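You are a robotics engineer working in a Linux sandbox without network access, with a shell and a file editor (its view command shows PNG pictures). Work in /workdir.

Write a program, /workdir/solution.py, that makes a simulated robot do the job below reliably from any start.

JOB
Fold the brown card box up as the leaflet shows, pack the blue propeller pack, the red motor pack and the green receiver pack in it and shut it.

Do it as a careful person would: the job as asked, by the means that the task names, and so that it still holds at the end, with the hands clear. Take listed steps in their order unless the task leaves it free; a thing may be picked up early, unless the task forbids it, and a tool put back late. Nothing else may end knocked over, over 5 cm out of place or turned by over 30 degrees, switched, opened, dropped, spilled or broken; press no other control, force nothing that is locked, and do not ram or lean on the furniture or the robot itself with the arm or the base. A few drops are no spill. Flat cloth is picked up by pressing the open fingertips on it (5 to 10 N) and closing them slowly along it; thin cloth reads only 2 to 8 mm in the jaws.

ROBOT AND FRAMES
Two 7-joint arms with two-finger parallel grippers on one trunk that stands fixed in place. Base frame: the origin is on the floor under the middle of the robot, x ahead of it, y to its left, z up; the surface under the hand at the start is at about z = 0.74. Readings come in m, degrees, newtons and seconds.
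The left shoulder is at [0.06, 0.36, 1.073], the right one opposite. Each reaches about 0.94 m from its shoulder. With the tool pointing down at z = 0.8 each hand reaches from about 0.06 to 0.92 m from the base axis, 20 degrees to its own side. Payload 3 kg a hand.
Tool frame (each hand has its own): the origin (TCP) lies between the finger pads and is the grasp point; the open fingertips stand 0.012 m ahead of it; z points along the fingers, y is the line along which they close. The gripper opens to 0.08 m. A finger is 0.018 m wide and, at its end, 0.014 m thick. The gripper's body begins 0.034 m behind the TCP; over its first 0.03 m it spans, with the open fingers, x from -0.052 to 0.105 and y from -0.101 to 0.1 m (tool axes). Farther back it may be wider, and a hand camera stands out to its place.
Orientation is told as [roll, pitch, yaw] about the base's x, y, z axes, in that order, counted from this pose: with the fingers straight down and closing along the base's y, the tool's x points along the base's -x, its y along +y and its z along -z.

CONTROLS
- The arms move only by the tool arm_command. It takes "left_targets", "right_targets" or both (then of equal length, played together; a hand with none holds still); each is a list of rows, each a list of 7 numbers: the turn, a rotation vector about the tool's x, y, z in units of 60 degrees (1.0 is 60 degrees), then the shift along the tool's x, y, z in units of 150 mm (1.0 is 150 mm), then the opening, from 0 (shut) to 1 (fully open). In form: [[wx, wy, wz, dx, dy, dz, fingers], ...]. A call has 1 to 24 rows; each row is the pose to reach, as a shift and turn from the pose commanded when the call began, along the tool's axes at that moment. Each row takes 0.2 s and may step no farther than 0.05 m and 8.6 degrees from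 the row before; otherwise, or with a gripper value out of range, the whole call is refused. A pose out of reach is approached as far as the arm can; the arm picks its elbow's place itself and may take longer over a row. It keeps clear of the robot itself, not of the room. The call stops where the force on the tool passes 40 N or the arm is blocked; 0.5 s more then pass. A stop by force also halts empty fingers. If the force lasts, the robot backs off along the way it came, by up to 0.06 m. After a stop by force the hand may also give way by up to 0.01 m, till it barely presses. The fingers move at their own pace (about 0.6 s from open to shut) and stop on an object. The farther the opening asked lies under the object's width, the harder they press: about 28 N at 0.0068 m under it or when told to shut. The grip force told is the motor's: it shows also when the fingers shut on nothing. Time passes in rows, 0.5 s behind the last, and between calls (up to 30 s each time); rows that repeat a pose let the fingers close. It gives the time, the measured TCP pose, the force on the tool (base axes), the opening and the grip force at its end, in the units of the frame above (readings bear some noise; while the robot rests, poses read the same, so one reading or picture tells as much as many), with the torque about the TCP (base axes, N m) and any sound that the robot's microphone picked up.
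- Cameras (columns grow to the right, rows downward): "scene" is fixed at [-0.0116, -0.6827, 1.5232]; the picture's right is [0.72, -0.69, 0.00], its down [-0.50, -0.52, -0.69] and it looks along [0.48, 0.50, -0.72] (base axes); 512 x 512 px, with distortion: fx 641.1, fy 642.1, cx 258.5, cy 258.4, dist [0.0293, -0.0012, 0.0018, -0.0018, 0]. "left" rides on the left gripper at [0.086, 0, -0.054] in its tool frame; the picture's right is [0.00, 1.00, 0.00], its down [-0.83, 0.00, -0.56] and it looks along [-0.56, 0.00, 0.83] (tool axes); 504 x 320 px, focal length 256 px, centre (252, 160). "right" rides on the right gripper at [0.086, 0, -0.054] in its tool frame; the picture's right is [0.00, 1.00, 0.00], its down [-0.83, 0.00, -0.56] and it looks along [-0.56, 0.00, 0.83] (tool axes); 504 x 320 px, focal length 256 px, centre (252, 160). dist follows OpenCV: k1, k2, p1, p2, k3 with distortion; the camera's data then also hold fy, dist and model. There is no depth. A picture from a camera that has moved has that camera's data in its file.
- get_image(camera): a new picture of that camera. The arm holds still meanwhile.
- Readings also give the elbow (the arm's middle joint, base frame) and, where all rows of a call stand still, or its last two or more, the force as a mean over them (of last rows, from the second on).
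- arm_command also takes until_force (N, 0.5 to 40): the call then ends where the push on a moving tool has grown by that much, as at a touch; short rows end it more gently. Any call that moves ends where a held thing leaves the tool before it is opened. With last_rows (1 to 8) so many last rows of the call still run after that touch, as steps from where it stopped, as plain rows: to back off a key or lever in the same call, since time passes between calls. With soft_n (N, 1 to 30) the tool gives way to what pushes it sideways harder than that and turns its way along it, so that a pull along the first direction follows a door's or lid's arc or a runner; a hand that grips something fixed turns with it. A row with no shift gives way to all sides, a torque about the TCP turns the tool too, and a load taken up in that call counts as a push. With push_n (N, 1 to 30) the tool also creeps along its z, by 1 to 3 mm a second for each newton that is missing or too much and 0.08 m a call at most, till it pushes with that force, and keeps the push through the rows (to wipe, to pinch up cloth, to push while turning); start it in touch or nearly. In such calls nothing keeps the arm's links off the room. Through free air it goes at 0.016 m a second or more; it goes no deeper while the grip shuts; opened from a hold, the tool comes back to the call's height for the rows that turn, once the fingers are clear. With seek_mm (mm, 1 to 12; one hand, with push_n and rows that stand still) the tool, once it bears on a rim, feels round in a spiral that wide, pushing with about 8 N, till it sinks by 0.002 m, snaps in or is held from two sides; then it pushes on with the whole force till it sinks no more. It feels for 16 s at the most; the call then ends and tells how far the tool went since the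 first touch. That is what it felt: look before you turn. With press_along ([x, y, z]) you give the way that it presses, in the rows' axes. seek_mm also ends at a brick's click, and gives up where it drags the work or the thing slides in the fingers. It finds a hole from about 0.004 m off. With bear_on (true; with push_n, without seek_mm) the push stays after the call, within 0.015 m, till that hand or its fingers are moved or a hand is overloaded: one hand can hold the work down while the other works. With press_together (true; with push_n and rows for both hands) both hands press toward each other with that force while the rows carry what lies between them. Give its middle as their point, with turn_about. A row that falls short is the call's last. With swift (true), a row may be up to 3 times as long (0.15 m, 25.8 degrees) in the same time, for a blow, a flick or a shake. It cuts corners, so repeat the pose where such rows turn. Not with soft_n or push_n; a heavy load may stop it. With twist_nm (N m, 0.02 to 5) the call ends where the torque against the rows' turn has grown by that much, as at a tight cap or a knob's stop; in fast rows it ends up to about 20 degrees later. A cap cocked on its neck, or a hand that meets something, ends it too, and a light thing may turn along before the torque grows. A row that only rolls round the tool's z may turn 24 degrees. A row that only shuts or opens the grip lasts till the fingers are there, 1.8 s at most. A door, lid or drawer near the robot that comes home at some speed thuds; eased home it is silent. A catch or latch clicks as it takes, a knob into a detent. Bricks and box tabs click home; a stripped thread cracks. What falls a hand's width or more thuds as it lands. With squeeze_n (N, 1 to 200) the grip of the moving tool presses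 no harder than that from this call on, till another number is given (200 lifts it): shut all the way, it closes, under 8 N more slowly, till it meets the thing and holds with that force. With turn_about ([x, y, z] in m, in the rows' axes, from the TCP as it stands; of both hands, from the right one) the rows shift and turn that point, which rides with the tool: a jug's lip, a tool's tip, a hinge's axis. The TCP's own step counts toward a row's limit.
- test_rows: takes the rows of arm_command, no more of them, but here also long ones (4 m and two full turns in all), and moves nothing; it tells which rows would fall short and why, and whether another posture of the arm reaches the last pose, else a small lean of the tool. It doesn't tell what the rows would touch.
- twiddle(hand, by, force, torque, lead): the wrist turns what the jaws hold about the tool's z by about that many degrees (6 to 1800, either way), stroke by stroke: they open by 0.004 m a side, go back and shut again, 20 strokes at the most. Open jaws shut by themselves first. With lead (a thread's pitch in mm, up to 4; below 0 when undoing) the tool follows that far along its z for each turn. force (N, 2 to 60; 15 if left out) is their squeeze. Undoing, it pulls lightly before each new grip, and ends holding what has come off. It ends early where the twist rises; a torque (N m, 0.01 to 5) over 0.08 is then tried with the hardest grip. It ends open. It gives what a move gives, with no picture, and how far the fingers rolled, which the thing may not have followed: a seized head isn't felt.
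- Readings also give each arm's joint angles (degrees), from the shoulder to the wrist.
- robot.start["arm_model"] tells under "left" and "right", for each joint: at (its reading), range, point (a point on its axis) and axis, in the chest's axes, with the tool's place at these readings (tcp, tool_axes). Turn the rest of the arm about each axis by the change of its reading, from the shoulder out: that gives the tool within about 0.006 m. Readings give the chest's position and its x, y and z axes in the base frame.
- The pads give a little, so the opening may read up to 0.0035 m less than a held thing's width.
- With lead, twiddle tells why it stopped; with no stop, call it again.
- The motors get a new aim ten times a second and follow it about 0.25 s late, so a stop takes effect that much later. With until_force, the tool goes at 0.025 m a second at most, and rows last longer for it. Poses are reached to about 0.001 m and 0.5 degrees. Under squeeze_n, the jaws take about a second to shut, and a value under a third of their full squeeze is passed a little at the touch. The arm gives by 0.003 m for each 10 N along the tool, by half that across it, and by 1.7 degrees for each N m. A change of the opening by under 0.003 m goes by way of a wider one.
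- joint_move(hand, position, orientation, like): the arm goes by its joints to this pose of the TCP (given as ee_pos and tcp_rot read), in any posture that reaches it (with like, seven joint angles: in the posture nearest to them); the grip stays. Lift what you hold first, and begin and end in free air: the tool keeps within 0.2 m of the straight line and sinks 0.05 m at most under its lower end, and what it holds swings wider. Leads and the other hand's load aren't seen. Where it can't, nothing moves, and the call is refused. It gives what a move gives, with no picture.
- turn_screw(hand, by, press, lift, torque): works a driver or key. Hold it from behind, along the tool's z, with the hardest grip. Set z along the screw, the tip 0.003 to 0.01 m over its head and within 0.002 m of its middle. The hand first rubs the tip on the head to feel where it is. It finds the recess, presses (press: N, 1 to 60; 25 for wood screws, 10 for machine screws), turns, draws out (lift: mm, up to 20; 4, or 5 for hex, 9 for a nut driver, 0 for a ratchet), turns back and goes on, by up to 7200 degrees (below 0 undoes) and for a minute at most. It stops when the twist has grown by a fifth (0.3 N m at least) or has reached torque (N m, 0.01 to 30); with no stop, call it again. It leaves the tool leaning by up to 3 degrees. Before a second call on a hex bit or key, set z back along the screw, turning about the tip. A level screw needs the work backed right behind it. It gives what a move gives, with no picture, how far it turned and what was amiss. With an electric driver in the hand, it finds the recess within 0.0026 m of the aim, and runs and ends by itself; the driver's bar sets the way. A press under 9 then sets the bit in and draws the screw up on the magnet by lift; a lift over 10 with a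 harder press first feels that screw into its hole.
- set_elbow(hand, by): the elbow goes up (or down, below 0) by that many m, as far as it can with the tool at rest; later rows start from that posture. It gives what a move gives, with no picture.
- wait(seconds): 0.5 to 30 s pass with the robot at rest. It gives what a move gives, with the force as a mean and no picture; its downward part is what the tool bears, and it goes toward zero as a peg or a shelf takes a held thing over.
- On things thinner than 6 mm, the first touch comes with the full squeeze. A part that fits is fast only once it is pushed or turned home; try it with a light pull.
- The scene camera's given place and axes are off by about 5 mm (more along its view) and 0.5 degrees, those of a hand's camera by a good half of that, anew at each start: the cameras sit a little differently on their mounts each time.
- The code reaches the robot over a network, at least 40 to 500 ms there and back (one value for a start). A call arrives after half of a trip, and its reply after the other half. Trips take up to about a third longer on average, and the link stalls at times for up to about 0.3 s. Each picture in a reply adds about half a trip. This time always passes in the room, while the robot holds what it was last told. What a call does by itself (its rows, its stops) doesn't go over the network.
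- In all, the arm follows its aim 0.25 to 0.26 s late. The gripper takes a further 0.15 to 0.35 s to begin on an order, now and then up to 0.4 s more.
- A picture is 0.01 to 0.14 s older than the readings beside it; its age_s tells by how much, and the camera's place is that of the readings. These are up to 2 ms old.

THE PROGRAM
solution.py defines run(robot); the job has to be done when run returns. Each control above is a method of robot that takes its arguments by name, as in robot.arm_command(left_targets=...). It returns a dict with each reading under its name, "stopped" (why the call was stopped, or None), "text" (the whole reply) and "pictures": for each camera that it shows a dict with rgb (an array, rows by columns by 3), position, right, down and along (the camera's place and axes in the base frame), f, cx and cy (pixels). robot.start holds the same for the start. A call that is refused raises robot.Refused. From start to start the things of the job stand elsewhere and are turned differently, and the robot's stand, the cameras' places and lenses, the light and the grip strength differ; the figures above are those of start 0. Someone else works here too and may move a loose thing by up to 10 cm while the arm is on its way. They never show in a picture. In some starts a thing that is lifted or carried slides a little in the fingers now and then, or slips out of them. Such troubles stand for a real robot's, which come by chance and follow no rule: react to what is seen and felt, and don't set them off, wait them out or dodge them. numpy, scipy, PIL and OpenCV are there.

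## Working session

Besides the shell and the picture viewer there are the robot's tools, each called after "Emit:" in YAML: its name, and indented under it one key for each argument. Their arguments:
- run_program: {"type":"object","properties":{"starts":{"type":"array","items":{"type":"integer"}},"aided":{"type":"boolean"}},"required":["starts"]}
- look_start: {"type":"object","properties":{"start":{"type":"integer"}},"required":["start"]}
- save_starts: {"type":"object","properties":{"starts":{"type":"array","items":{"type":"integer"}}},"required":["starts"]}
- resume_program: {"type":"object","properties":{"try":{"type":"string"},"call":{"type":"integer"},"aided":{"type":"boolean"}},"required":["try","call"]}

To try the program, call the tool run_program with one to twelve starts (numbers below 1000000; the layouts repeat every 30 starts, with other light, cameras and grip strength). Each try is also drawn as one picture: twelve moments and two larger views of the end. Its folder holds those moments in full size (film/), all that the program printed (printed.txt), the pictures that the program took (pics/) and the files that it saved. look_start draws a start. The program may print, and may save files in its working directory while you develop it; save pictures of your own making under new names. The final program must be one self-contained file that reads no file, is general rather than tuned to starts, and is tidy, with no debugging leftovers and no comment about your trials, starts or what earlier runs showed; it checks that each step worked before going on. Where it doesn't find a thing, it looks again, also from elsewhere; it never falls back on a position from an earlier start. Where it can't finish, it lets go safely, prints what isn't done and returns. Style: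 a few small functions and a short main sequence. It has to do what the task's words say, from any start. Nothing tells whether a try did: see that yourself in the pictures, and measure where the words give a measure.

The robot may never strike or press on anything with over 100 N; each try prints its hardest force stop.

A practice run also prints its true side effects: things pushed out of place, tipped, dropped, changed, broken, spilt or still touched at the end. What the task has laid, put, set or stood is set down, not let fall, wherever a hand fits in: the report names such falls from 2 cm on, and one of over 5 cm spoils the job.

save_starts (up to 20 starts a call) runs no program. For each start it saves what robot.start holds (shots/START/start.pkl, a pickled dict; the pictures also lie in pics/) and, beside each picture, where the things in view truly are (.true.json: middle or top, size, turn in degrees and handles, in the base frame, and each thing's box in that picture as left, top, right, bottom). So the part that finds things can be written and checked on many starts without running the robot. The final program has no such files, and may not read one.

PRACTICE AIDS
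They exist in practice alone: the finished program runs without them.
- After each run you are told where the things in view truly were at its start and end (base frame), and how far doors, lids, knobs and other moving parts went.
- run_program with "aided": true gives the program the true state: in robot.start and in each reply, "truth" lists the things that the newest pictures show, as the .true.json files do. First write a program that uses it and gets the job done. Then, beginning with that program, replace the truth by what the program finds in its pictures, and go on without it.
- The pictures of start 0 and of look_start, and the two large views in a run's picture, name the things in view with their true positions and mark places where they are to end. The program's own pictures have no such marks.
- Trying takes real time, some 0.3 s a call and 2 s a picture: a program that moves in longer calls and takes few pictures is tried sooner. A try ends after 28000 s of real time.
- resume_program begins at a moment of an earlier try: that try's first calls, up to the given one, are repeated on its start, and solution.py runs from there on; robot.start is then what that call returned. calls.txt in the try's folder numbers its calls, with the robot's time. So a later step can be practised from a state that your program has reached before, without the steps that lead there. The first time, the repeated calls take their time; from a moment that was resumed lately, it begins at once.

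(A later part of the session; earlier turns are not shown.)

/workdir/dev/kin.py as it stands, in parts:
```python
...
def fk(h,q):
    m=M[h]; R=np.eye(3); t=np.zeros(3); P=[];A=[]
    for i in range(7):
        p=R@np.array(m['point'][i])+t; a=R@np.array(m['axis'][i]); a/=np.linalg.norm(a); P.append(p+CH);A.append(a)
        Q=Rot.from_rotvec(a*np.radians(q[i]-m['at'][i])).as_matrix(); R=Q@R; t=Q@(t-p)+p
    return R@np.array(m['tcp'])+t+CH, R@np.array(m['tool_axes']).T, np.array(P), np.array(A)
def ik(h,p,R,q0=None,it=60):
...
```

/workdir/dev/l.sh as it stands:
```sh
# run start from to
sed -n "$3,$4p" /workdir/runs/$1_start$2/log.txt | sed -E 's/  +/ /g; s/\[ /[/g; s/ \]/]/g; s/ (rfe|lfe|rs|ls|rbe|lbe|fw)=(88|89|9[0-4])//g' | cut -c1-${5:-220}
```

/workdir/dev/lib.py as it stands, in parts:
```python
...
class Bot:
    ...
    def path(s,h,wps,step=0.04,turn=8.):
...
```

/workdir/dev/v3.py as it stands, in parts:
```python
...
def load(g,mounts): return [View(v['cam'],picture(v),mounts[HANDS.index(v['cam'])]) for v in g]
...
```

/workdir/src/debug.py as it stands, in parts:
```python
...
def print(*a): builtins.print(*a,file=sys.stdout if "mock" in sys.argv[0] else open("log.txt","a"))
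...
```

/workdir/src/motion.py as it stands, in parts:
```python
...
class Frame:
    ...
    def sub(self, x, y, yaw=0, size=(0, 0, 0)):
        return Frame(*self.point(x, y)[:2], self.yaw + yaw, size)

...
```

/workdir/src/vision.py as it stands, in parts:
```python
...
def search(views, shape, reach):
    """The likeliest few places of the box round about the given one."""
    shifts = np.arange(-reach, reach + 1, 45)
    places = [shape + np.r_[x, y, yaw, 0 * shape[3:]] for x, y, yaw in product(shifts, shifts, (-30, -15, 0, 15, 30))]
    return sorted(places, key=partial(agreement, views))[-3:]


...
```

```bash
cd /workdir; cat > dev/nw.py <<'E'
import re,glob,sys,pickle
M=pickle.load(open('/workdir/shots/0/start.pkl','rb'))['arm_model']
print([[round(a) for a in r] for r in M['left']['range']])
for run in sys.argv[1:]:
  for d in sorted(glob.glob(f'runs/{run}_start*')):
    try: J={eval(l)[0]:eval(l) for l in open(d+'/joints.txt')}
    except Exception: continue
    box=None; seen=0
    for l in open(d+'/log.txt'):
        if l.startswith('SEE') and ' box ' in l: box=re.search(r'\[([^\[\]]*?)\] err',l)[1].split()
        m=re.match(r'\[(\d+)\] travel:\d+ L\[(.*?)\] g(49|50)\.\d.*R\[.*?\] g(69|70)\.',l)
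        if m and not seen and float(m[2].split()[1])<-170:
            seen=1; print(d[5:],box,m[2].split(),[round(a) for a in J[int(m[1])][1]],'REACH' if 'reach' in l else '')
E
python3 dev/nw.py 09? 10?
```

```text
[[-164, 164], [-99, 99], [-164, 164], [6, 174], [-164, 164], [-33, 179], [-209, 119]]
100_start19 ['525.6', '-75.7', '-2.2'] ['-90.6', '-215.1', '90.7'] [42, 47, 20, 91, -8, 31, -31] 
100_start27 ['421.6', '-95.2', '-1.5'] ['-91.8', '-215.1', '91.6'] [60, 40, 8, 100, 5, 25, -30] 
100_start3 ['472.6', '-102.4', '-1.9'] ['-92.4', '-214.3', '88.9'] [55, 45, 11, 93, 2, 28, -32] 
100_start6 ['478.9', '-34.4', '-3.7'] ['-91.7', '-214.4', '93.2'] [50, 36, 12, 109, 7, 22, -40] 
102_start15 ['372.2', '15.3', '-1.4'] ['-91.4', '-213.9', '88.8'] [55, 26, 14, 128, 7, 11, -32] 
102_start27 ['433.9', '-93.9', '0.4'] ['-91.', '-217.4', '91.4'] [57, 42, 11, 97, 0, 26, -26] 
102_start4 ['481.', '-101.4', '0.5'] ['-91.', '-215.2', '90.7'] [49, 47, 16, 89, -6, 30, -26] 
102_start5 ['424.9', '-92.6', '-1.6'] ['-89.6', '-217.1', '89.2'] [61, 41, 7, 100, 7, 25, -32] 
102_start6 ['478.3', '-32.3', '-4.8'] ['-89.8', '-212.2', '85.8'] [49, 36, 13, 110, 6, 22, -41] 
102_start7 ['370.4', '13.9', '-1.5'] ['-90.2', '-213.4', '90.5'] [38, 29, 27, 128, -20, 12, -12] 
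102_start9 ['468.9', '-102.1', '-1.'] ['-91.7', '-217.1', '92.4'] [52, 46, 14, 92, -3, 29, -28] 
103_start10 ['352.5', '15.1', '-2.1'] ['-91.3', '-214.', '91.7'] [84, 25, -10, 128, 39, 14, -54] 
103_start12 ['366.1', '14.5', '-1.6'] ['-81.1', '-178.5', '92.2'] [164, -99, -95, 128, -105, 75, 21] REACH
103_start13 ['371.', '15.4', '-2.'] ['-79.8', '-179.6', '91.9'] [164, -98, -95, 127, -104, 75, 20] REACH
103_start14 ['470.8', '-98.4', '-2.6'] ['-89.', '-215.2', '88.4'] [54, 44, 12, 94, 1, 28, -32] 
103_start23 ['369.2', '25.9', '-1.4'] ['-92.2', '-214.4', '91.3'] [60, 24, 10, 130, 15, 11, -37] 
103_start8 ['419.', '-90.3', '-2.1'] ['-89.1', '-214.', '90.4'] [53, 41, 16, 102, -5, 24, -24] 
```

```bash
cd /workdir; cat > dev/post.py <<'E'
import re,glob,sys
for run in sys.argv[1:]:
  for d in sorted(glob.glob(f'runs/{run}_start*')):
    try: J=[eval(l) for l in open(d+'/joints.txt')]
    except Exception: continue
    N={int(m[1]):m[2] for l in open(d+'/log.txt') if (m:=re.match(r'\[(\d+)\] (\w+):',l))}
    o=d[5:]+' '
    for h in (1,2):
        big=max(J,key=lambda j:abs(j[h][2])); o+=f" {'LR'[h-1]} max|q3|={big[h][2]:.0f}@{big[0]} {N.get(big[0])} q1={big[h][0]:.0f} q2={big[h][1]:.0f};"
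    print(o)
E
python3 dev/post.py 102 103; python3 - <<'E'
import re
d='/workdir/runs/103_start12'
J=[eval(l) for l in open(d+'/joints.txt')]
N={int(m[1]):l for l in open(d+'/log.txt') if (m:=re.match(r'\[(\d+)\] (\w+):',l))}
last=None
for j in J:
    if j[0] in N and (last is None or abs(j[1][2]-last)>15) and j[0]<250:
        last=j[1][2]; print([round(a) for a in j[1]],re.sub(r'\s+',' ',N[j[0]])[:70])
E
```

```text
102_start1  L max|q3|=49@178 raise_front q1=-4 q2=42; R max|q3|=-30@248 travel q1=32 q2=14;
102_start11  L max|q3|=58@129 raise_front q1=-29 q2=40; R max|q3|=-18@7 travel q1=35 q2=11;
102_start13  L max|q3|=64@181 raise_front q1=-16 q2=42; R max|q3|=-122@150 pin q1=134 q2=-33;
102_start15  L max|q3|=144@316 pick q1=-114 q2=-51; R max|q3|=-54@297 travel q1=40 q2=-17;
102_start23  L max|q3|=62@137 raise_front q1=-19 q2=41; R max|q3|=-50@106 travel q1=49 q2=-10;
102_start27  L max|q3|=70@305 travel q1=-28 q2=30; R max|q3|=-55@382 travel q1=25 q2=4;
102_start4  L max|q3|=63@260 travel q1=-25 q2=34; R max|q3|=-37@260 travel q1=13 q2=15;
102_start5  L max|q3|=58@234 travel q1=-13 q2=18; R max|q3|=-120@306 tuck_flap q1=137 q2=-31;
102_start6  L max|q3|=50@254 travel q1=-18 q2=18; R max|q3|=-47@330 travel q1=26 q2=-2;
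102_start7  L max|q3|=146@308 grip q1=-115 q2=-40; R max|q3|=-123@361 tuck_flap q1=152 q2=-40;
102_start8  L max|q3|=56@125 raise_front q1=-14 q2=41; R max|q3|=-22@93 travel q1=20 q2=1;
102_start9  L max|q3|=121@353 travel q1=-97 q2=-24; R max|q3|=-41@312 travel q1=15 q2=13;
103_start1  L max|q3|=51@187 raise_front q1=-6 q2=42; R max|q3|=-33@154 travel q1=20 q2=0;
103_start10  L max|q3|=-135@369 tuck_flap q1=160 q2=-19; R max|q3|=52@232 crease q1=-27 q2=27;
103_start11  L max|q3|=59@132 raise_front q1=-27 q2=38; R max|q3|=-18@7 travel q1=35 q2=11;
103_start12  L max|q3|=-121@234 travel q1=164 q2=-41; R max|q3|=-40@44 travel q1=12 q2=-4;
103_start13  L max|q3|=-120@272 travel q1=164 q2=-40; R max|q3|=-39@148 travel q1=34 q2=-9;
103_start14  L max|q3|=60@244 travel q1=-20 q2=28; R max|q3|=-46@244 travel q1=22 q2=11;
103_start15  L max|q3|=60@205 raise_front q1=-17 q2=40; R max|q3|=-30@174 pin q1=36 q2=18;
103_start16  L max|q3|=65@196 raise_front q1=-20 q2=41; R max|q3|=-50@141 travel q1=46 q2=-13;
103_start2  L max|q3|=-43@22 travel q1=94 q2=18; R max|q3|=-31@161 travel q1=48 q2=2;
103_start23  L max|q3|=152@184 lift_edge q1=-85 q2=-44; R max|q3|=-43@101 travel q1=42 q2=-11;
103_start8  L max|q3|=69@249 travel q1=-34 q2=36; R max|q3|=-124@352 tuck_flap q1=155 q2=-41;
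103_start9  L max|q3|=46@148 raise_front q1=2 q2=45; R max|q3|=-21@171 travel q1=18 q2=7;
[18, -6, 19, 127, 14, 74, 31] [1] survey:1090 L[-59.2 175. 290.4] g79.7/0 F[-1 0 0] R[ -60.7 -158.3 
[33, 16, 3, 154, -4, 11, 105] [26] pick:884 L[ 77.4 254.4 31.3] g53.7/0 F[0 1 1] b[ 1 -1 -1]0 
[-3, 25, 25, 136, -28, 22, -43] [30] set_down:901 L[201. 253.1 41.4] g39.0/44 F[0 0 1] b[ 1 -1 -1]0 
[6, 22, 42, 119, 4, 61, 46] [41] travel:200 L[ 46.5 93.6 170. ] g79.4/0 F[0 0 0] R[ -19.2 -191.6 1
[69, 30, -13, 134, -60, 12, 117] [54] pin:212 L[-35.1 25.1 6.1] g79.7/0 F[-1 6 21] b[ 1 -1 -1]0 
[61, 11, 7, 145, 1, 25, 67] [72] travel:200 L[-137.8 20.5 89.7] g0.0/34 F[0 0 1] R[ 34.9 -24.1 90.
[82, 21, -16, 144, -25, 12, 92] [89] lift_edge:271 L[-110.2 20.8 38.7] g0.0/34 F[-8 2 3] rF[ 7 -1 30] 
[64, 25, 4, 143, -10, 12, 78] [90] crack:281 L[-139.4 20.3 10. ] g0.0/34 F[0 1 0] rF[ 6 0 29] b[3 0 
[33, 0, 32, 165, 36, 7, -61] [115] travel:200 L[-115.8 131.7 90.4] g0.1/34 F[0 0 0] R[ -0.2 -154.6 
[46, 18, 16, 154, 34, 0, -64] [117] fold_ear:330 L[-75.6 96.2 35.5] g59.7/0 F[0 1 0] rF[-4 1 28] b[ 
[52, 11, -11, 126, 20, 63, 29] [120] travel:200 L[ 26.2 99.2 169.6] g80.0/0 F[0 0 0] R[ 26.8 -190.2 1
[40, 26, 5, 136, 24, 13, -70] [127] fold_ear:330 L[75.2 95.9 34.7] g60.5/0 F[0 0 0] rF[-2 -1 28] b[2
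[56, 11, -15, 126, 20, 63, 28] [130] travel:200 L[ 26. 100. 170.5] g79.6/0 F[ 0 -1 0] R[ 26.4 -190.3 
[68, 32, 1, 124, 13, 15, -35] [135] fold_ear:330 L[-76.2 -95.4 34.8] g60.1/0 F[ 0 -1 1] rF[-2 4 26] 
[17, 15, 27, 156, 37, 3, -84] [163] lift_edge:271 L[ 0.3 177.5 46.1] g0.0/0 F[-1 4 2] rF[ 0 -3 34] b
[46, 20, -3, 155, 23, 5, -70] [164] crack:281 L[ 0.2 210.4 9. ] g0.0/0 F[ 0 -1 0] rF[-2 -4 36] b[ 1 
[28, 12, 20, 153, 46, 7, -89] [165] raise_front:344 L[ 0.5 153.5 64.2] g0.0/0 F[0 1 1] rF[-2 -3 35] 
[-17, 42, 63, 150, 26, -15, -85] [166] raise_front:345 L[ 0. 59.1 74.4] g0.0/0 F[0 0 3] rF[-2 -4 35] b[
[11, 1, 30, 156, -1, 23, -49] [167] raise_front:346 L[ 0.2 183.9 109.3] g0.0/0 F[0 0 1] rF[ 0 -3 34]
[33, 28, 15, 137, -24, 17, 68] [175] lock_front:377 L[ 0.3 71.6 12.5] g36.8/0 F[-1 -2 2] rF[-1 0 15] 
[125, 53, -58, 115, 44, 35, 45] [190] travel:200 L[ -35.2 -211.2 90.1] g79.9/0 F[0 0 0] R[ 124.7 -255.
[112, 15, -81, 137, 29, 66, 11] [207] travel:200 L[ 22.6 98.7 168.7] g79.9/0 F[ 0 0 -1] R[ 21.6 -189.4
[119, 40, -49, 115, 45, 47, 42] [210] travel:200 L[-125.1 -215.8 90. ] g0.1/34 F[0 0 0] R[ 35. -260. 8
[110, 11, -78, 138, 25, 64, 14] [231] travel:200 L[ 20.5 99.5 168.9] g80.1/0 F[0 0 0] R[ 22.5 -188.8 1
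[164, -41, -121, 136, -65, 22, 4] [234] travel:200 L[ -0.9 -81.9 87.7] g80.1/0 F[1 0 0] R[ 90.3 -254.7 8
[125, -39, -93, 137, -27, 66, 56] [242] travel:200 L[ 22.3 100.1 170. ] g80.0/0 F[0 0 0] R[ 23.3 -189.5 
```

```bash
cd /workdir; cat > dev/wander.py <<'E'
import re,glob,sys
sys.path.insert(0,'dev')
from kin import *
rows=[]
for d in sorted(glob.glob('runs/10[23]_start*')):
    J={eval(l)[0]:eval(l) for l in open(d+'/joints.txt')}
    for l in open(d+'/log.txt'):
        m=re.match(r'SEE\[(\d+)\] box',l)
        if m and int(m[1]) in J:
            for k,h in((1,'left'),(2,'right')):
                q=np.array(J[int(m[1])][k]); rows.append((abs(q[2]),h,d,int(m[1]),q))
a=np.array([r[0] for r in rows]); print(len(a),np.histogram(a,[0,20,30,40,50,60,80,100,180])[0])
rows.sort(key=lambda r:-r[0])
for _,h,d,n,q in rows[:60:5]:
    x,R,_,_=fk(h,q); q2,e=ik(h,x,R)
    W=np.array([fk(h,q+(q2-q)*t)[0]-x for t in np.linspace(0,1,11)])*1000
    print(d[5:],n,h,q.round().astype(int),q2.round().astype(int),W.min(0).round(),W.max(0).round())
E
python3 dev/wander.py; bash dev/l.sh 103 8 292 345 200
```

```text
984 [758  98  58  16   6   9  26  13]
102_start15 311 left [-104    4  136  137   11   67   26] [ 21  -3  11 137  14  68  24] [ -5.   0. -23.] [0. 5. 0.]
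103_start8 319 right [ 140  -35 -106  144   91   11 -153] [  21   10   12  145  101   38 -148] [ 0. -9.  0.] [ 56.   0. 153.]
102_start7 232 left [-70 -10 102 138  24  64  15] [ 21   2  11 139  14  61  23] [ 0. -9. -0.] [ 6.  0. 32.]
102_start13 129 right [109  48 -99 146  45  82 -27] [  2  -8   9 150   6  62   6] [ -84.  -32. -104.] [ 0. 15.  0.]
102_start13 158 right [108  49 -98 145  46  82 -28] [  1  -7   9 149   6  62   6] [ -85.  -32. -104.] [ 0. 15.  0.]
102_start15 285 left [-65 -12  97 138  26  65  13] [ 21   1  11 139  14  61  23] [ 0. -9. -0.] [ 6.  0. 34.]
103_start12 274 left [125 -66 -89 135 -48  80  72] [ 21   2  11 139  14  61  23] [ 0.  0. -0.] [ 42.  51. 191.]
102_start15 296 left [-59 -41  83 133  46  87  -4] [ 21  -3  11 136  14  68  23] [ -5. -15.   0.] [ 1.  0. 90.]
103_start10 373 left [112 -35 -79 140 -20  69  51] [ 20  -6  10 140  14  68  22] [0. 0. 0.] [17. 12. 73.]
103_start23 242 left [-34  -8  64 137  20  70  17] [ 19  -4  11 137  13  68  22] [ 0. -2. -0.] [1. 0. 8.]
102_start7 368 left [-25  -8  55 138  19  69  18] [ 20  -5  10 139  14  68  22] [ 0. -1.  0.] [1. 0. 5.]
103_start15 231 left [ -6  16  48 127   4  60  40] [ 29  11  13 127  15  61  32] [-2.  0. -8.] [0. 2. 0.]
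[318] swing_lid:467 R[0.4 41.5 117.9] g64.3/0 F[0 0 0] b[-1 15 0]0 fs=90 l=62 FW=90 nw=90 iw=86 wt=93 ns=91 f=48 
SEE[319] box True 0.92 [422.1 -70.1 -2.5] err [0.5 -0.2 -0.2] wt85/93 iw95/86 bw90 l62/62 G[-25 24]![2.5 -4.1] R[35 23]![1.5 -4.9] B[2 -57]![0.2 -17.1]
[320] tuck_flap:482 L[0.9 73.2 126.5] g29.5/0 F[1 0 1] b[0 0 0]1 fs=90 l=63 FW=90 nw=90 iw=86 wt=93 ns=91 f=51 
[321] tuck_flap:483 R[0.2 -94. 42.] g64.2/0 F[0 -1 -1] b[1 1 0]-0 bw=90 l=58 FW=90 nw=90 iw=86 wt=93 f=66 
[322] tuck_flap:484 L[5. 63.5 113.7] g26.4/0 F[-1 33 17] rF[-1 -34 -10] b[4 -1 20]-1 t14 bw=86 l=81 FW=90 nw=89 iw=86 wt=93 f=72 
[323] tuck_flap:485 L[3.7 74.8 79.9] g26.4/0 F[0 35 10] rF[0 -33 -4] b[3 -5 10]-0 t6 bw=87 l=86 FW=90 nw=89 iw=86 wt=93 f=58 
[324] tuck_flap:486 L[0.4 80.4 54.5] g60.5/1 F[-3 1 8] b[1 2 0]-0 bw=90 l=88 FW=90 nw=89 iw=87 wt=92 f=20 
[325] tuck_flap:487 L[0.6 78.7 73.8] g60.5/1 F[0 0 0] R[-0.2 -109. 42.4] g64.2/0 F[1 0 0] b[1 2 0]-0 bw=88 l=82 FW=90 nw=89 iw=87 wt=92 f=36 
[326] travel:200 L[10.7 100. 215.] g79.8/0 F[0 0 0] R[24.5 -189.5 215.3] g79.9/0 F[0 0 0] b[1 2 0]-0 bw=50 l=51 FW=90 nw=89 iw=87 wt=92 f=38 
SEE[328] box True 0.95 [423.9 -68.7 -2.9] err [0.9 -1. -0.3] wt85/92 iw95/87 bw50/50 l51/51 f77/38 G[-26 29] R[35 29] B[1 -42]
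[329] travel:200 L[-0.1 77.4 180.6] g79.8/0 F[0 0 0] R[0.5 -263.7 242.8] g64.0/0 F[-1 0 1] b[-1 1 0]-0 fs=90 l=51 FW=90 nw=89 iw=87 wt=92 ns=91 f=38 
[330] pin:212 L[-0.2 77.9 59.5] g79.8/0 F[-2 1 8] b[-1 1 0]-0 fs=90 FW=90 nw=89 iw=87 wt=92 ns=91 
[331] pin:216 L[-0.2 76.9 59.3] g79.8/0 F[-4 1 18] b[-1 1 0]-0 fs=90 FW=90 nw=89 iw=87 wt=92 ns=91 
[332] swing_lid:462 lF[-3 0 19] R[-0.4 -242.8 130.5] g64.0/0 F[0 0 0] b[-1 1 0]-0 fs=90 l=51 FW=90 nw=89 iw=87 wt=92 ns=91 
[333] swing_lid:463 lF[0 1 3] R[2. -18.1 184.3] g64.0/0 F[1 -1 4] b[1 6 0]1 fs=90 l=60 FW=90 nw=88 iw=87 wt=92 ns=90 f=38 ['stopped in row 23 (right hand): the force on the tool passed its limit at 44
[334] swing_lid:463 L[1.3 79.3 57.3] g79.8/0 F[0 0 -1] R[3. -10.9 182.2] g63.8/0 F[-1 -1 4] b[2 10 0]-0 fs=89 fw=87 l=60 FW=89 nw=86 iw=87 wt=92 ns=90 f=38 ['stopped in row 7 (right hand): the force o
While trying to shut the lid: a move was stopped: stopped in row 7 (right hand): the force on the tool passed its limit at 55 N (the readings are from after the stop); the commanded pose is now the me
[335] let_go:1049 L[1. 78.7 58.3] g79.8/0 F[0 0 0] b[2 10 0]-0 fs=89 fw=87 l=59 FW=89 nw=86 iw=87 wt=92 ns=90 f=38 
[336] let_go:1049 R[2.5 -12.8 181.3] g78.2/0 F[0 0 0] b[2 10 0]-0 fs=89 fw=87 l=59 FW=89 nw=86 iw=87 wt=92 ns=90 f=38 
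[337] travel:200 L[8.8 101. 215.7] g79.8/0 F[-1 0 0] R[23.5 -188.5 215.5] g78.2/0 F[1 0 -2] b[2 11 0]-0 fs=89 bw=52 fw=87 l=52 FW=89 nw=86 iw=87 wt=92 f=38 
[338] travel:200 L[8.7 100.8 215.7] g79.8/0 F[0 0 0] R[23.3 -189.3 215.1] g78.2/0 F[0 0 0] b[2 11 0]-0 fs=89 bw=52 fw=87 l=52 FW=89 nw=86 iw=87 wt=92 f=38 
SEE[340] box True 0.89 [426. -58.8 -2.7] err [0.4 -1. -0.3] wt85/92 iw95/87 bw52/52 l52/52 f87/38 G[-25 29] R[36 29] B[1 -43]
[341] travel:200 L[-1. 78.4 181.] g79.8/0 F[0 0 0] R[-0.1 -256.8 248.8] g63.9/0 F[0 1 0] b[0 1 0]-0 fs=89 fw=87 l=52 FW=89 nw=86 iw=87 wt=92 ns=90 f=38 
[342] pin:212 L[0.7 77.5 59.3] g79.8/0 F[-2 0 8] b[0 1 0]-0 fs=89 fw=87 FW=90 nw=86 iw=87 wt=92 ns=90 
[343] pin:216 L[0.8 77.1 59.1] g79.8/0 F[-3 1 16] b[0 1 0]-0 fs=89 fw=87 FW=90 nw=86 iw=87 wt=92 ns=90 
[344] swing_lid:462 lF[-3 1 16] R[-0.5 -238. 135.3] g63.9/0 F[0 0 0] b[0 1 0]-0 fs=89 fw=87 l=52 FW=90 iw=87 wt=92 ns=90 
[345] swing_lid:463 R[1.2 -17.4 183.5] g63.9/0 F[0 0 2] b[1 7 0]1 fs=90 l=60 FW=90 nw=88 iw=88 wt=92 ns=90 f=38 ['stopped in row 23 (right hand): the force on the tool passed its limit at 45 N (the re
[346] swing_lid:463 L[-0.4 77.7 52.4] g79.8/0 F[0 0 0] R[0.2 8.7 156.6] g63.9/0 F[-1 0 2] b[2 50 0]-0 fs=90 fw=87 l=60 FW=90 nw=87 iw=88 wt=92 ns=90 f=38 
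[347] swing_lid:465 L[0. 170.4 150.3] g29.8/0 F[0 1 0] b[1 50 0]-0 fbe=98 fw=87 l=60 nbe=97 FW=90 nw=87 iw=88 wt=92 f=38 
[348] swing_lid:467 R[-0.1 33.3 137.1] g63.9/0 F[1 1 0] b[1 88 0]-0 fbe=93 bw=64 fw=86 l=59 FW=90 nw=86 iw=88 wt=92 f=38 ['stopped in row 10 (right hand): the force on the tool passed its limit at 40 
[349] swing_lid:467 L[-0.4 170. 150.5] g29.8/0 F[1 0 0] R[1.3 38.2 124.2] g63.9/0 F[-2 -7 20] b[0 97 0]-0 fbe=100 bw=65 fw=86 l=59 nbe=99 FW=89 nw=86 iw=88 wt=92 f=38 
SEE[350] box True 0.86 [432.2 38.2 -3.1] err [1.2 -0.5 -0.4] wt85/92 iw95/88 bw74/65 l48/59 f87/38 fbe92/100 nbe92/99 G[-25 22] R[37 22] B[4 -49]
[351] tuck_flap:482 L[0.4 72.3 126.6] g29.8/0 F[0 0 1] rF[0 -2 10] b[-1 1 0]0 fbe=109 bw=67 fw=85 l=58 nbe=110 FW=89 nw=85 iw=88 wt=92 f=38 
[352] tuck_flap:483 R[0.4 -94.6 42.4] g63.9/0 F[0 -1 0] b[2 114 0]-1 fs=89 bw=34 fw=85 l=67 nw=85 iw=88 wt=92 ns=89 f=79 
[353] tuck_flap:484 L[-0.2 52.1 107.5] g29.8/0 F[0 0 2] b[2 113 0]-1 fs=89 bw=20 fw=85 l=73 nw=85 iw=88 wt=92 ns=89 f=103 
[354] tuck_flap:485 L[0.3 60.4 77.2] g29.8/0 F[0 0 1] b[2 113 0]-1 fs=89 bw=20 fw=85 l=76 nw=85 iw=88 wt=92 ns=89 f=117 
[355] tuck_flap:486 L[0.4 80.7 50.4] g59.8/0 F[0 0 0] b[2 113 0]-1 fs=89 bw=14 fw=85 l=47 nw=85 iw=88 wt=92 ns=89 f=65 
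[356] tuck_flap:487 L[0.3 78.7 73.6] g59.8/0 F[0 0 0] R[0.5 -109. 42.8] g63.9/0 F[0 0 0] b[2 113 0]-1 fs=89 bw=14 fw=85 l=45 nw=85 iw=88 wt=92 ns=89 f=65 
[357] travel:200 L[-0. 99.8 215.2] g80.2/0 F[0 0 1] R[16.2 -189.2 215.7] g80.3/0 F[0 0 0] b[2 113 0]-1 fs=89 fw=85 l=45 FW=89 nw=85 iw=88 wt=92 ns=89 f=65 
SEE[359] box False 0.19 0.66 [432.2 38.2 -3.1] err [-7.3 -113. 0.7] wt85/92 iw95/88 bw74 l48/45 f87/65 G[-25 22]![-7.3 -115.] R[37 22]![-6.1 -115.] B[4 -49]![-4.8 -117.9]
[360] travel:200 L[0.3 99.7 224.7] g80.2/0 F[0 0 1] R[15.9 -189.6 225.6] g80.3/0 F[-1 0 -1] b[2 113 0]-1 fs=89 fw=85 l=45 FW=89 nw=85 iw=88 wt=92 ns=89 f=65 
SEE[362] box False 0.18 0.67 [432.2 38.2 -3.1] err [-7.3 -113. 0.7] wt85/92 iw95/88 bw74 l48/45 f87/65 G[-25 22]![-7.3 -115.] R[37 22]![-6.1 -115.] B[4 -49]![-4.8 -117.9]
[363] travel:200 L[0.1 100.1 284.7] g80.2/0 F[-1 0 -1] R[15.7 -189.3 285.] g80.3/0 F[1 -1 0] b[2 113 0]-1 fs=89 fw=85 l=45 FW=89 nw=85 iw=88 wt=92 ns=89 f=65 
SEE[365] box False 0.28 0.31 [432.2 38.2 -3.1] err [-7.3 -113. 0.7] wt85/92 iw95/88 bw74 l48/45 f87/65 G[-25 22]![-7.3 -115.] R[37 22]![-6.1 -115.] B[4 -49]![-4.8 -117.9]
[366] travel:200 L[-1.5 99.1 345.] g80.2/0 F[1 -1 0] R[16. -189.3 345.3] g80.3/0 F[0 0 0] b[2 113 0]-1 fs=89 fw=85 l=45 FW=89 nw=85 iw=88 wt=92 ns=89 f=65 
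SEE[368] box True 0.68 0.7 [432.9 87.7 -4.2] err [-6.7 -63.5 -0.4] wt85/92 iw95/88 bw106 l62/45 f0/65 G[-23 89] R[39 90] B[5 21]
[369] let_go:1049 L[-0.5 49.8 344.7] g80.2/0 F[0 0 0] b[2 64 -1]0 fs=89 fw=85 l=45 FW=89 nw=85 iw=88 wt=92 ns=89 f=65 
[370] let_go:1049 R[22.9 -238.3 345.2] g80.3/0 F[0 0 0] b[2 64 -1]0 fs=89 fw=85 l=45 FW=89 nw=85 iw=88 wt=92 ns=89 f=65 
[371] run:1115 L[-0.5 49.8 344.7] g80.2/0 F[0 0 0] R[22.9 -238.3 345.2] g80.3/0 F[0 0 0] b[2 64 -1]0 fs=89 fw=85 l=45 FW=89 nw=85 iw=88 wt=92 ns=89 f=65 
The job is not finished: could not shut the lid
```

```bash
cd /workdir; bash dev/l.sh 103 8 283 292 210; for r in 103_start14 103_start10 102_start5 102_start7; do echo $r; grep -E "swing_lid|tuck_flap" runs/$r/log.txt | sed -E 's/  +/ /g; s/\[ /[/g; s/ \]/]/g; s/ (FW|iw|wt)=[0-9]+//g' | cut -c1-150 | sed -n '2,9p'; done
```

```text
[308] travel:200 L[12.4 100.9 215.5] g79.4/0 F[0 -1 0] R[21.8 -187. 214.7] g79.9/0 F[1 0 0] b[0 1 0]0 bw=31 FW=90 nw=90 iw=86 wt=93 f=48 
SEE[310] box True 0.94 [422.1 -85.1 -2.1] err [0.5 -0.1 -0.4] wt85/93 iw95/86 G[-27 25] R[35 28] B[1 -42]
[311] travel:200 L[-0.1 78.1 179.2] g79.4/0 F[0 0 1] R[-0.1 -340.8 180.1] g64.2/0 F[0 0 0] b[0 0 0]0 fs=90 FW=90 nw=90 iw=86 wt=93 ns=91 f=48 
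[312] pin:212 L[0.3 77.8 59.4] g79.4/0 F[-1 0 13] b[0 0 0]0 fs=90 FW=90 iw=86 wt=93 ns=91 f=48 
[313] pin:216 L[0.3 77.8 59.3] g79.4/0 F[-1 0 16] b[0 0 0]0 fs=90 FW=90 iw=86 wt=93 ns=91 f=48 
[314] swing_lid:462 lF[-2 0 20] R[-0.3 -279. 71.6] g64.2/0 F[-1 0 0] b[0 0 0]0 fs=90 FW=90 nw=90 iw=86 wt=93 ns=91 f=48 
[315] swing_lid:463 lF[-1 0 20] R[0.7 -64.1 193.] g64.2/0 F[1 -1 0] b[0 0 0]0 fs=90 l=11 FW=90 nw=90 iw=86 wt=93 ns=91 f=48 
[316] swing_lid:463 lF[-1 0 20] R[0.8 10.9 156.6] g64.2/0 F[0 0 0] b[0 0 0]0 fs=90 l=43 FW=90 nw=90 iw=86 wt=93 ns=91 f=48 
[317] swing_lid:465 L[-0.1 170.1 150.5] g29.5/0 F[0 0 0] b[-1 12 0]0 fs=90 bw=90 l=39 FW=90 nw=90 iw=86 wt=93 ns=91 f=48 
[318] swing_lid:467 R[0.4 41.5 117.9] g64.3/0 F[0 0 0] b[-1 15 0]0 fs=90 l=62 FW=90 nw=90 iw=86 wt=93 ns=91 f=48 
103_start14
[310] swing_lid:463 lF[-2 1 17] R[-0.6 -122.3 193.9] g63.8/0 F[0 -1 0] b[-1 -2 0]1 fs=89 ns=90 nw=88 l=6 fw=88 f=49 
[311] swing_lid:463 lF[-1 1 18] R[-0.5 10.3 157.5] g63.8/0 F[0 0 0] b[-1 -2 0]1 fs=89 ns=90 nw=88 l=44 fw=88 f=49 
[312] swing_lid:465 L[-1.1 169.7 150.4] g29.9/0 F[0 0 0] b[-1 0 0]-0 fs=89 ns=90 bw=90 nw=88 l=43 fw=88 f=49 
[313] swing_lid:467 R[-0.2 41.2 118.1] g63.8/0 F[0 0 0] b[-1 4 0]-0 fs=89 ns=90 nw=88 l=64 fw=88 f=49 
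[315] tuck_flap:482 L[-0.1 73.6 126.9] g29.9/0 F[0 1 0] b[-3 0 0]-1 fs=89 ns=90 nw=88 l=64 fw=88 f=49 
[316] tuck_flap:483 R[-0.3 -94.2 42.1] g63.8/1 F[0 0 0] b[-3 2 0]-1 bw=90 l=61 fw=88 f=58 
[317] tuck_flap:484 L[0.4 53.8 107.9] g30.0/1 F[0 3 1] rF[0 -4 0] b[-3 2 0]0 bw=89 nw=88 l=66 fw=88 f=103 
[318] tuck_flap:485 L[0.1 61.5 77.3] g30.5/1 F[0 2 1] b[-3 2 0]0 bw=90 l=78 fw=88 f=107 
103_start10
[360] swing_lid:463 lF[-1 -1 18] R[0.2 -119.6 194.6] g63.7/0 F[-1 0 0] b[0 -1 0]0 fs=91 fw=89 l=5 ns=91 nw=88 f=48 
[361] swing_lid:463 lF[-2 0 19] R[-0.5 10.2 157.3] g63.7/0 F[0 -1 1] b[0 -1 0]0 fs=91 fw=89 l=43 ns=91 nw=89 f=48 
[362] swing_lid:465 L[0.3 170.1 150.4] g30.0/0 F[0 0 1] b[1 11 0]0 fs=91 fw=89 bw=90 l=39 ns=91 nw=88 f=48 
[363] swing_lid:467 R[-0.6 40.7 118.7] g63.7/0 F[0 -1 0] b[1 15 0]0 fs=91 fw=89 l=61 ns=91 nw=89 f=48 
[365] tuck_flap:482 L[-0.5 73.5 125.8] g30.2/0 F[1 0 1] b[1 0 0]0 fs=91 fw=89 l=63 ns=91 nw=89 f=52 
[366] tuck_flap:483 R[-0.2 -94.9 41.5] g63.7/0 F[0 -1 0] b[1 0 0]0 bw=90 l=62 nw=89 f=56 
[367] tuck_flap:484 L[0.2 54.1 106.4] g30.1/1 F[0 3 1] rF[0 -4 0] b[1 2 0]0 fw=89 bw=86 l=69 nw=89 f=100 
[368] tuck_flap:485 L[-0.5 61.3 75.8] g30.1/1 F[1 3 1] rF[0 -3 0] b[1 2 0]0 bw=87 l=80 nw=89 f=104 
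102_start5
[299] swing_lid:461 lF[-1 1 17] R[-0.6 -119.8 193.2] g63.9/0 F[1 0 0] b[0 0 -1]-0 fs=89 fw=90 l=5 ns=90 nw=89 f=49 
[300] swing_lid:461 lF[-1 2 17] R[-0.7 11.9 157.4] g64.0/0 F[0 0 1] b[0 0 0]-0 fs=89 fw=90 l=44 ns=90 nw=89 f=48 
[301] swing_lid:463 L[0.8 171.2 150.] g29.7/0 F[1 0 0] b[0 2 -1]-0 fs=89 bw=90 fw=90 l=43 ns=90 nw=89 f=48 
[302] swing_lid:465 R[-0.4 42.3 117.7] g64.2/0 F[0 0 0] b[-1 8 -1]-0 fs=89 fw=90 l=64 ns=90 nw=89 f=48 
[304] tuck_flap:480 L[0.8 74.5 126.8] g29.7/0 F[1 0 -1] b[-2 0 -1]-1 fs=89 fw=90 l=64 ns=90 nw=89 f=49 
[305] tuck_flap:481 R[0.5 -93.4 42.4] g64.2/0 F[1 -1 0] b[-2 2 -1]-1 bw=90 fw=90 l=58 f=65 
[306] tuck_flap:482 L[5.3 64.7 112.7] g26.4/0 F[-2 33 16] rF[1 -34 -12] b[2 -1 20]-2 t14 bw=86 fw=89 l=82 f=70 
[307] tuck_flap:483 L[1.2 61.1 76.2] g30.2/1 F[-1 3 1] rF[0 -3 0] b[-2 4 -1]0 bw=86 fw=89 l=80 f=109 
102_start7
[355] swing_lid:461 lF[1 1 17] R[-0.5 -121.3 193.1] g63.8/0 F[1 0 0] b[0 0 0]-0 fw=89 l=5 fs=89 f=47 nw=89 ns=90 
[356] swing_lid:461 lF[0 0 18] R[0.2 11.2 156.9] g63.9/0 F[1 0 1] b[0 0 0]-0 fw=89 l=44 fs=89 f=47 nw=89 ns=90 
[357] swing_lid:463 L[-0.9 170.9 149.4] g30.2/0 F[0 0 0] b[-1 9 0]-0 fw=89 l=41 bw=90 fs=89 f=47 nw=89 ns=90 
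[358] swing_lid:465 R[-0.2 41.3 116.9] g64.1/0 F[-1 -1 2] b[0 11 0]-0 fw=89 l=63 fs=89 f=47 nw=89 ns=90 
[360] tuck_flap:480 L[0.2 73.2 125.7] g30.2/0 F[0 -1 0] b[1 -1 0]-2 fw=89 l=64 fs=89 f=49 nw=89 ns=90 
[361] tuck_flap:481 R[0. -94.1 41.9] g64.1/0 F[1 -1 0] b[1 2 0]-2 l=60 bw=90 f=62 nw=89 
[362] tuck_flap:482 L[-0.3 53.6 106.4] g29.7/1 F[0 3 2] rF[0 -3 0] b[0 4 0]0 fw=89 l=69 bw=86 f=106 nw=88 
[363] tuck_flap:483 L[-0.2 61.7 76.4] g29.7/1 F[0 2 1] b[0 3 0]0 fw=89 l=80 bw=87 f=107 
```

```bash
cd /workdir; for s in 1 2 9 11 15 16 23; do grep -A6 "did not click" runs/103_start$s/log.txt | grep SEE | head -1 | sed -E 's/  +/ /g' | cut -c1-170; done; for r in 102_start8 102_start11 100_start9; do grep -A6 "did not click" runs/$r/log.txt | grep SEE | head -1 | sed -E 's/  +/ /g' | cut -c1-170; done; cat dev/tr.sh; grep -n "def \|joint_move" dev/mock.py | head -30
```

```text
SEE[213] box True 0.97 [ 410.2 -211.3 -2.5] err [ 0.8 1. -0.2] FW55/51 wt11/34 iw93/67 fs66/66 ns66 G[ 62 327] R[197 330] B[130 327]
SEE[163] box True 0.89 [416.4 3.9 -2.7] err [-1. 0.5 0.2] FW46/49 wt83/40 iw91/62 fs64/66 fbe90/84 ns67/66 G[203 219] R[ 47 248] B[-47 236]
SEE[173] box True 0.87 [ 466.5 -177.4 -2.8] err [ 0.3 -0.1 -0.3] FW62/49 wt19/44 iw11/58 fs65/65 ns67/66 G[ 81 266] R[132 187]T B[186 258]
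SEE[157] box True 0.84 [465.6 -10.6 -1.7] err [0.3 0.7 0. ] FW62/49 wt21/46 iw9/57 fs68/67 ns66/66 R[ 49 297] B[-42 255] G[136 247]
SEE[253] box True 0.84 [365.4 -75.6 -1. ] err [0. 0.9 0. ] FW49/50 wt65/36 iw95/63 fs67/65 fbe115/78 ns66 nbe89/81 G[236 90] R[234 151] B[165 92]
SEE[222] box True 0.89 [365.7 -76.4 -2.1] err [-0.4 0.2 -0. ] FW47/49 wt83/46 iw85/58 fs67/67 fbe92/86 ns70/68 G[225 341] R[215 255] B[158 289]
SEE[159] box True 0.98 [370.4 -79.5 -0.3] err [-0.5 0.7 0.2] FW90/90 wt85/70 iw95/109 fs92/92 ns90 G[102 285] R[ 36 315] B[-52 303]
SEE[152] box True 0.88 [ 425.2 -115.9 -1.8] err [-0.4 -0.2 0. ] FW43/51 wt81/5 iw47/77 fs61/64 fbe91/78 ns66 nbe100/81 G[ 46 284] R[160 270] B[-47 343]
SEE[155] box True 0.94 [470. -6.6 -2.2] err [-0.6 0.8 0.1] FW49/51 wt64/34 iw36/67 fs66/66 fbe92/85 ns67 nbe91/80 R[ 41 293] B[-49 251] G[130 245]
SEE[166] box True 0.87 [ 476.8 -152. -2.6] err [ 0.4 0.1 -0.2] FW43/49 wt73/34 iw83/67 fs65/65 fbe93/75 ns63/63 G[ 73 240] R[218 173] B[178 231]
# troubles of a run
for d in /workdir/runs/$1_*; do echo "== $(basename $d)"; grep -n "^While\|^Not done\|^The \|Error" $d/log.txt | sed 's/While trying to //' | cut -c1-${2:-170}; grep -A12 Traceback $d/printed.txt | tail -4; done
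8:def layout(s):
15:    def __matmul__(s,o): return np.array([26.,26,26])
16:    def __getitem__(s,o): return 28. if sys._getframe(1).f_code.co_name!='shove_blank' else 0.
17:    def __sub__(s,o): return np.zeros(3)
18:def holds_it(*a): return True
22:    def __init__(s,n):
27:    def pose(s,h): return s.aim[h]
28:    def force(s,h): return Any()
29:    def grip(s,h,g,q=200): s.go(h,s.shifted(h,gap=g),rest=1); return 5.5
30:    def move(s,rest=0,**kw):
42:            def note(k,v,w=''):
56:    def __init__(s,a):
59:    def set(s,b): s.box=b; b.fold=s.fold
60:    def find_things(s,v): return True
61:    def views(s): return []
62:    def folded(s,e): return e
63:    def believe(s,e): s.fold.update(e)
64:    def see_box(s,expect,c=0): s.fold.update(expect); return True
65:    def see_pack(s,p): return True
66:def wrap(name,after):
68:    def g(*a): r=f(*a); after(*a); return r
72:def hold_sides(*a):
79:def pick(a,e,p):
81:def terms(eyes,pack,spot,hold):
87:def one(n):
```

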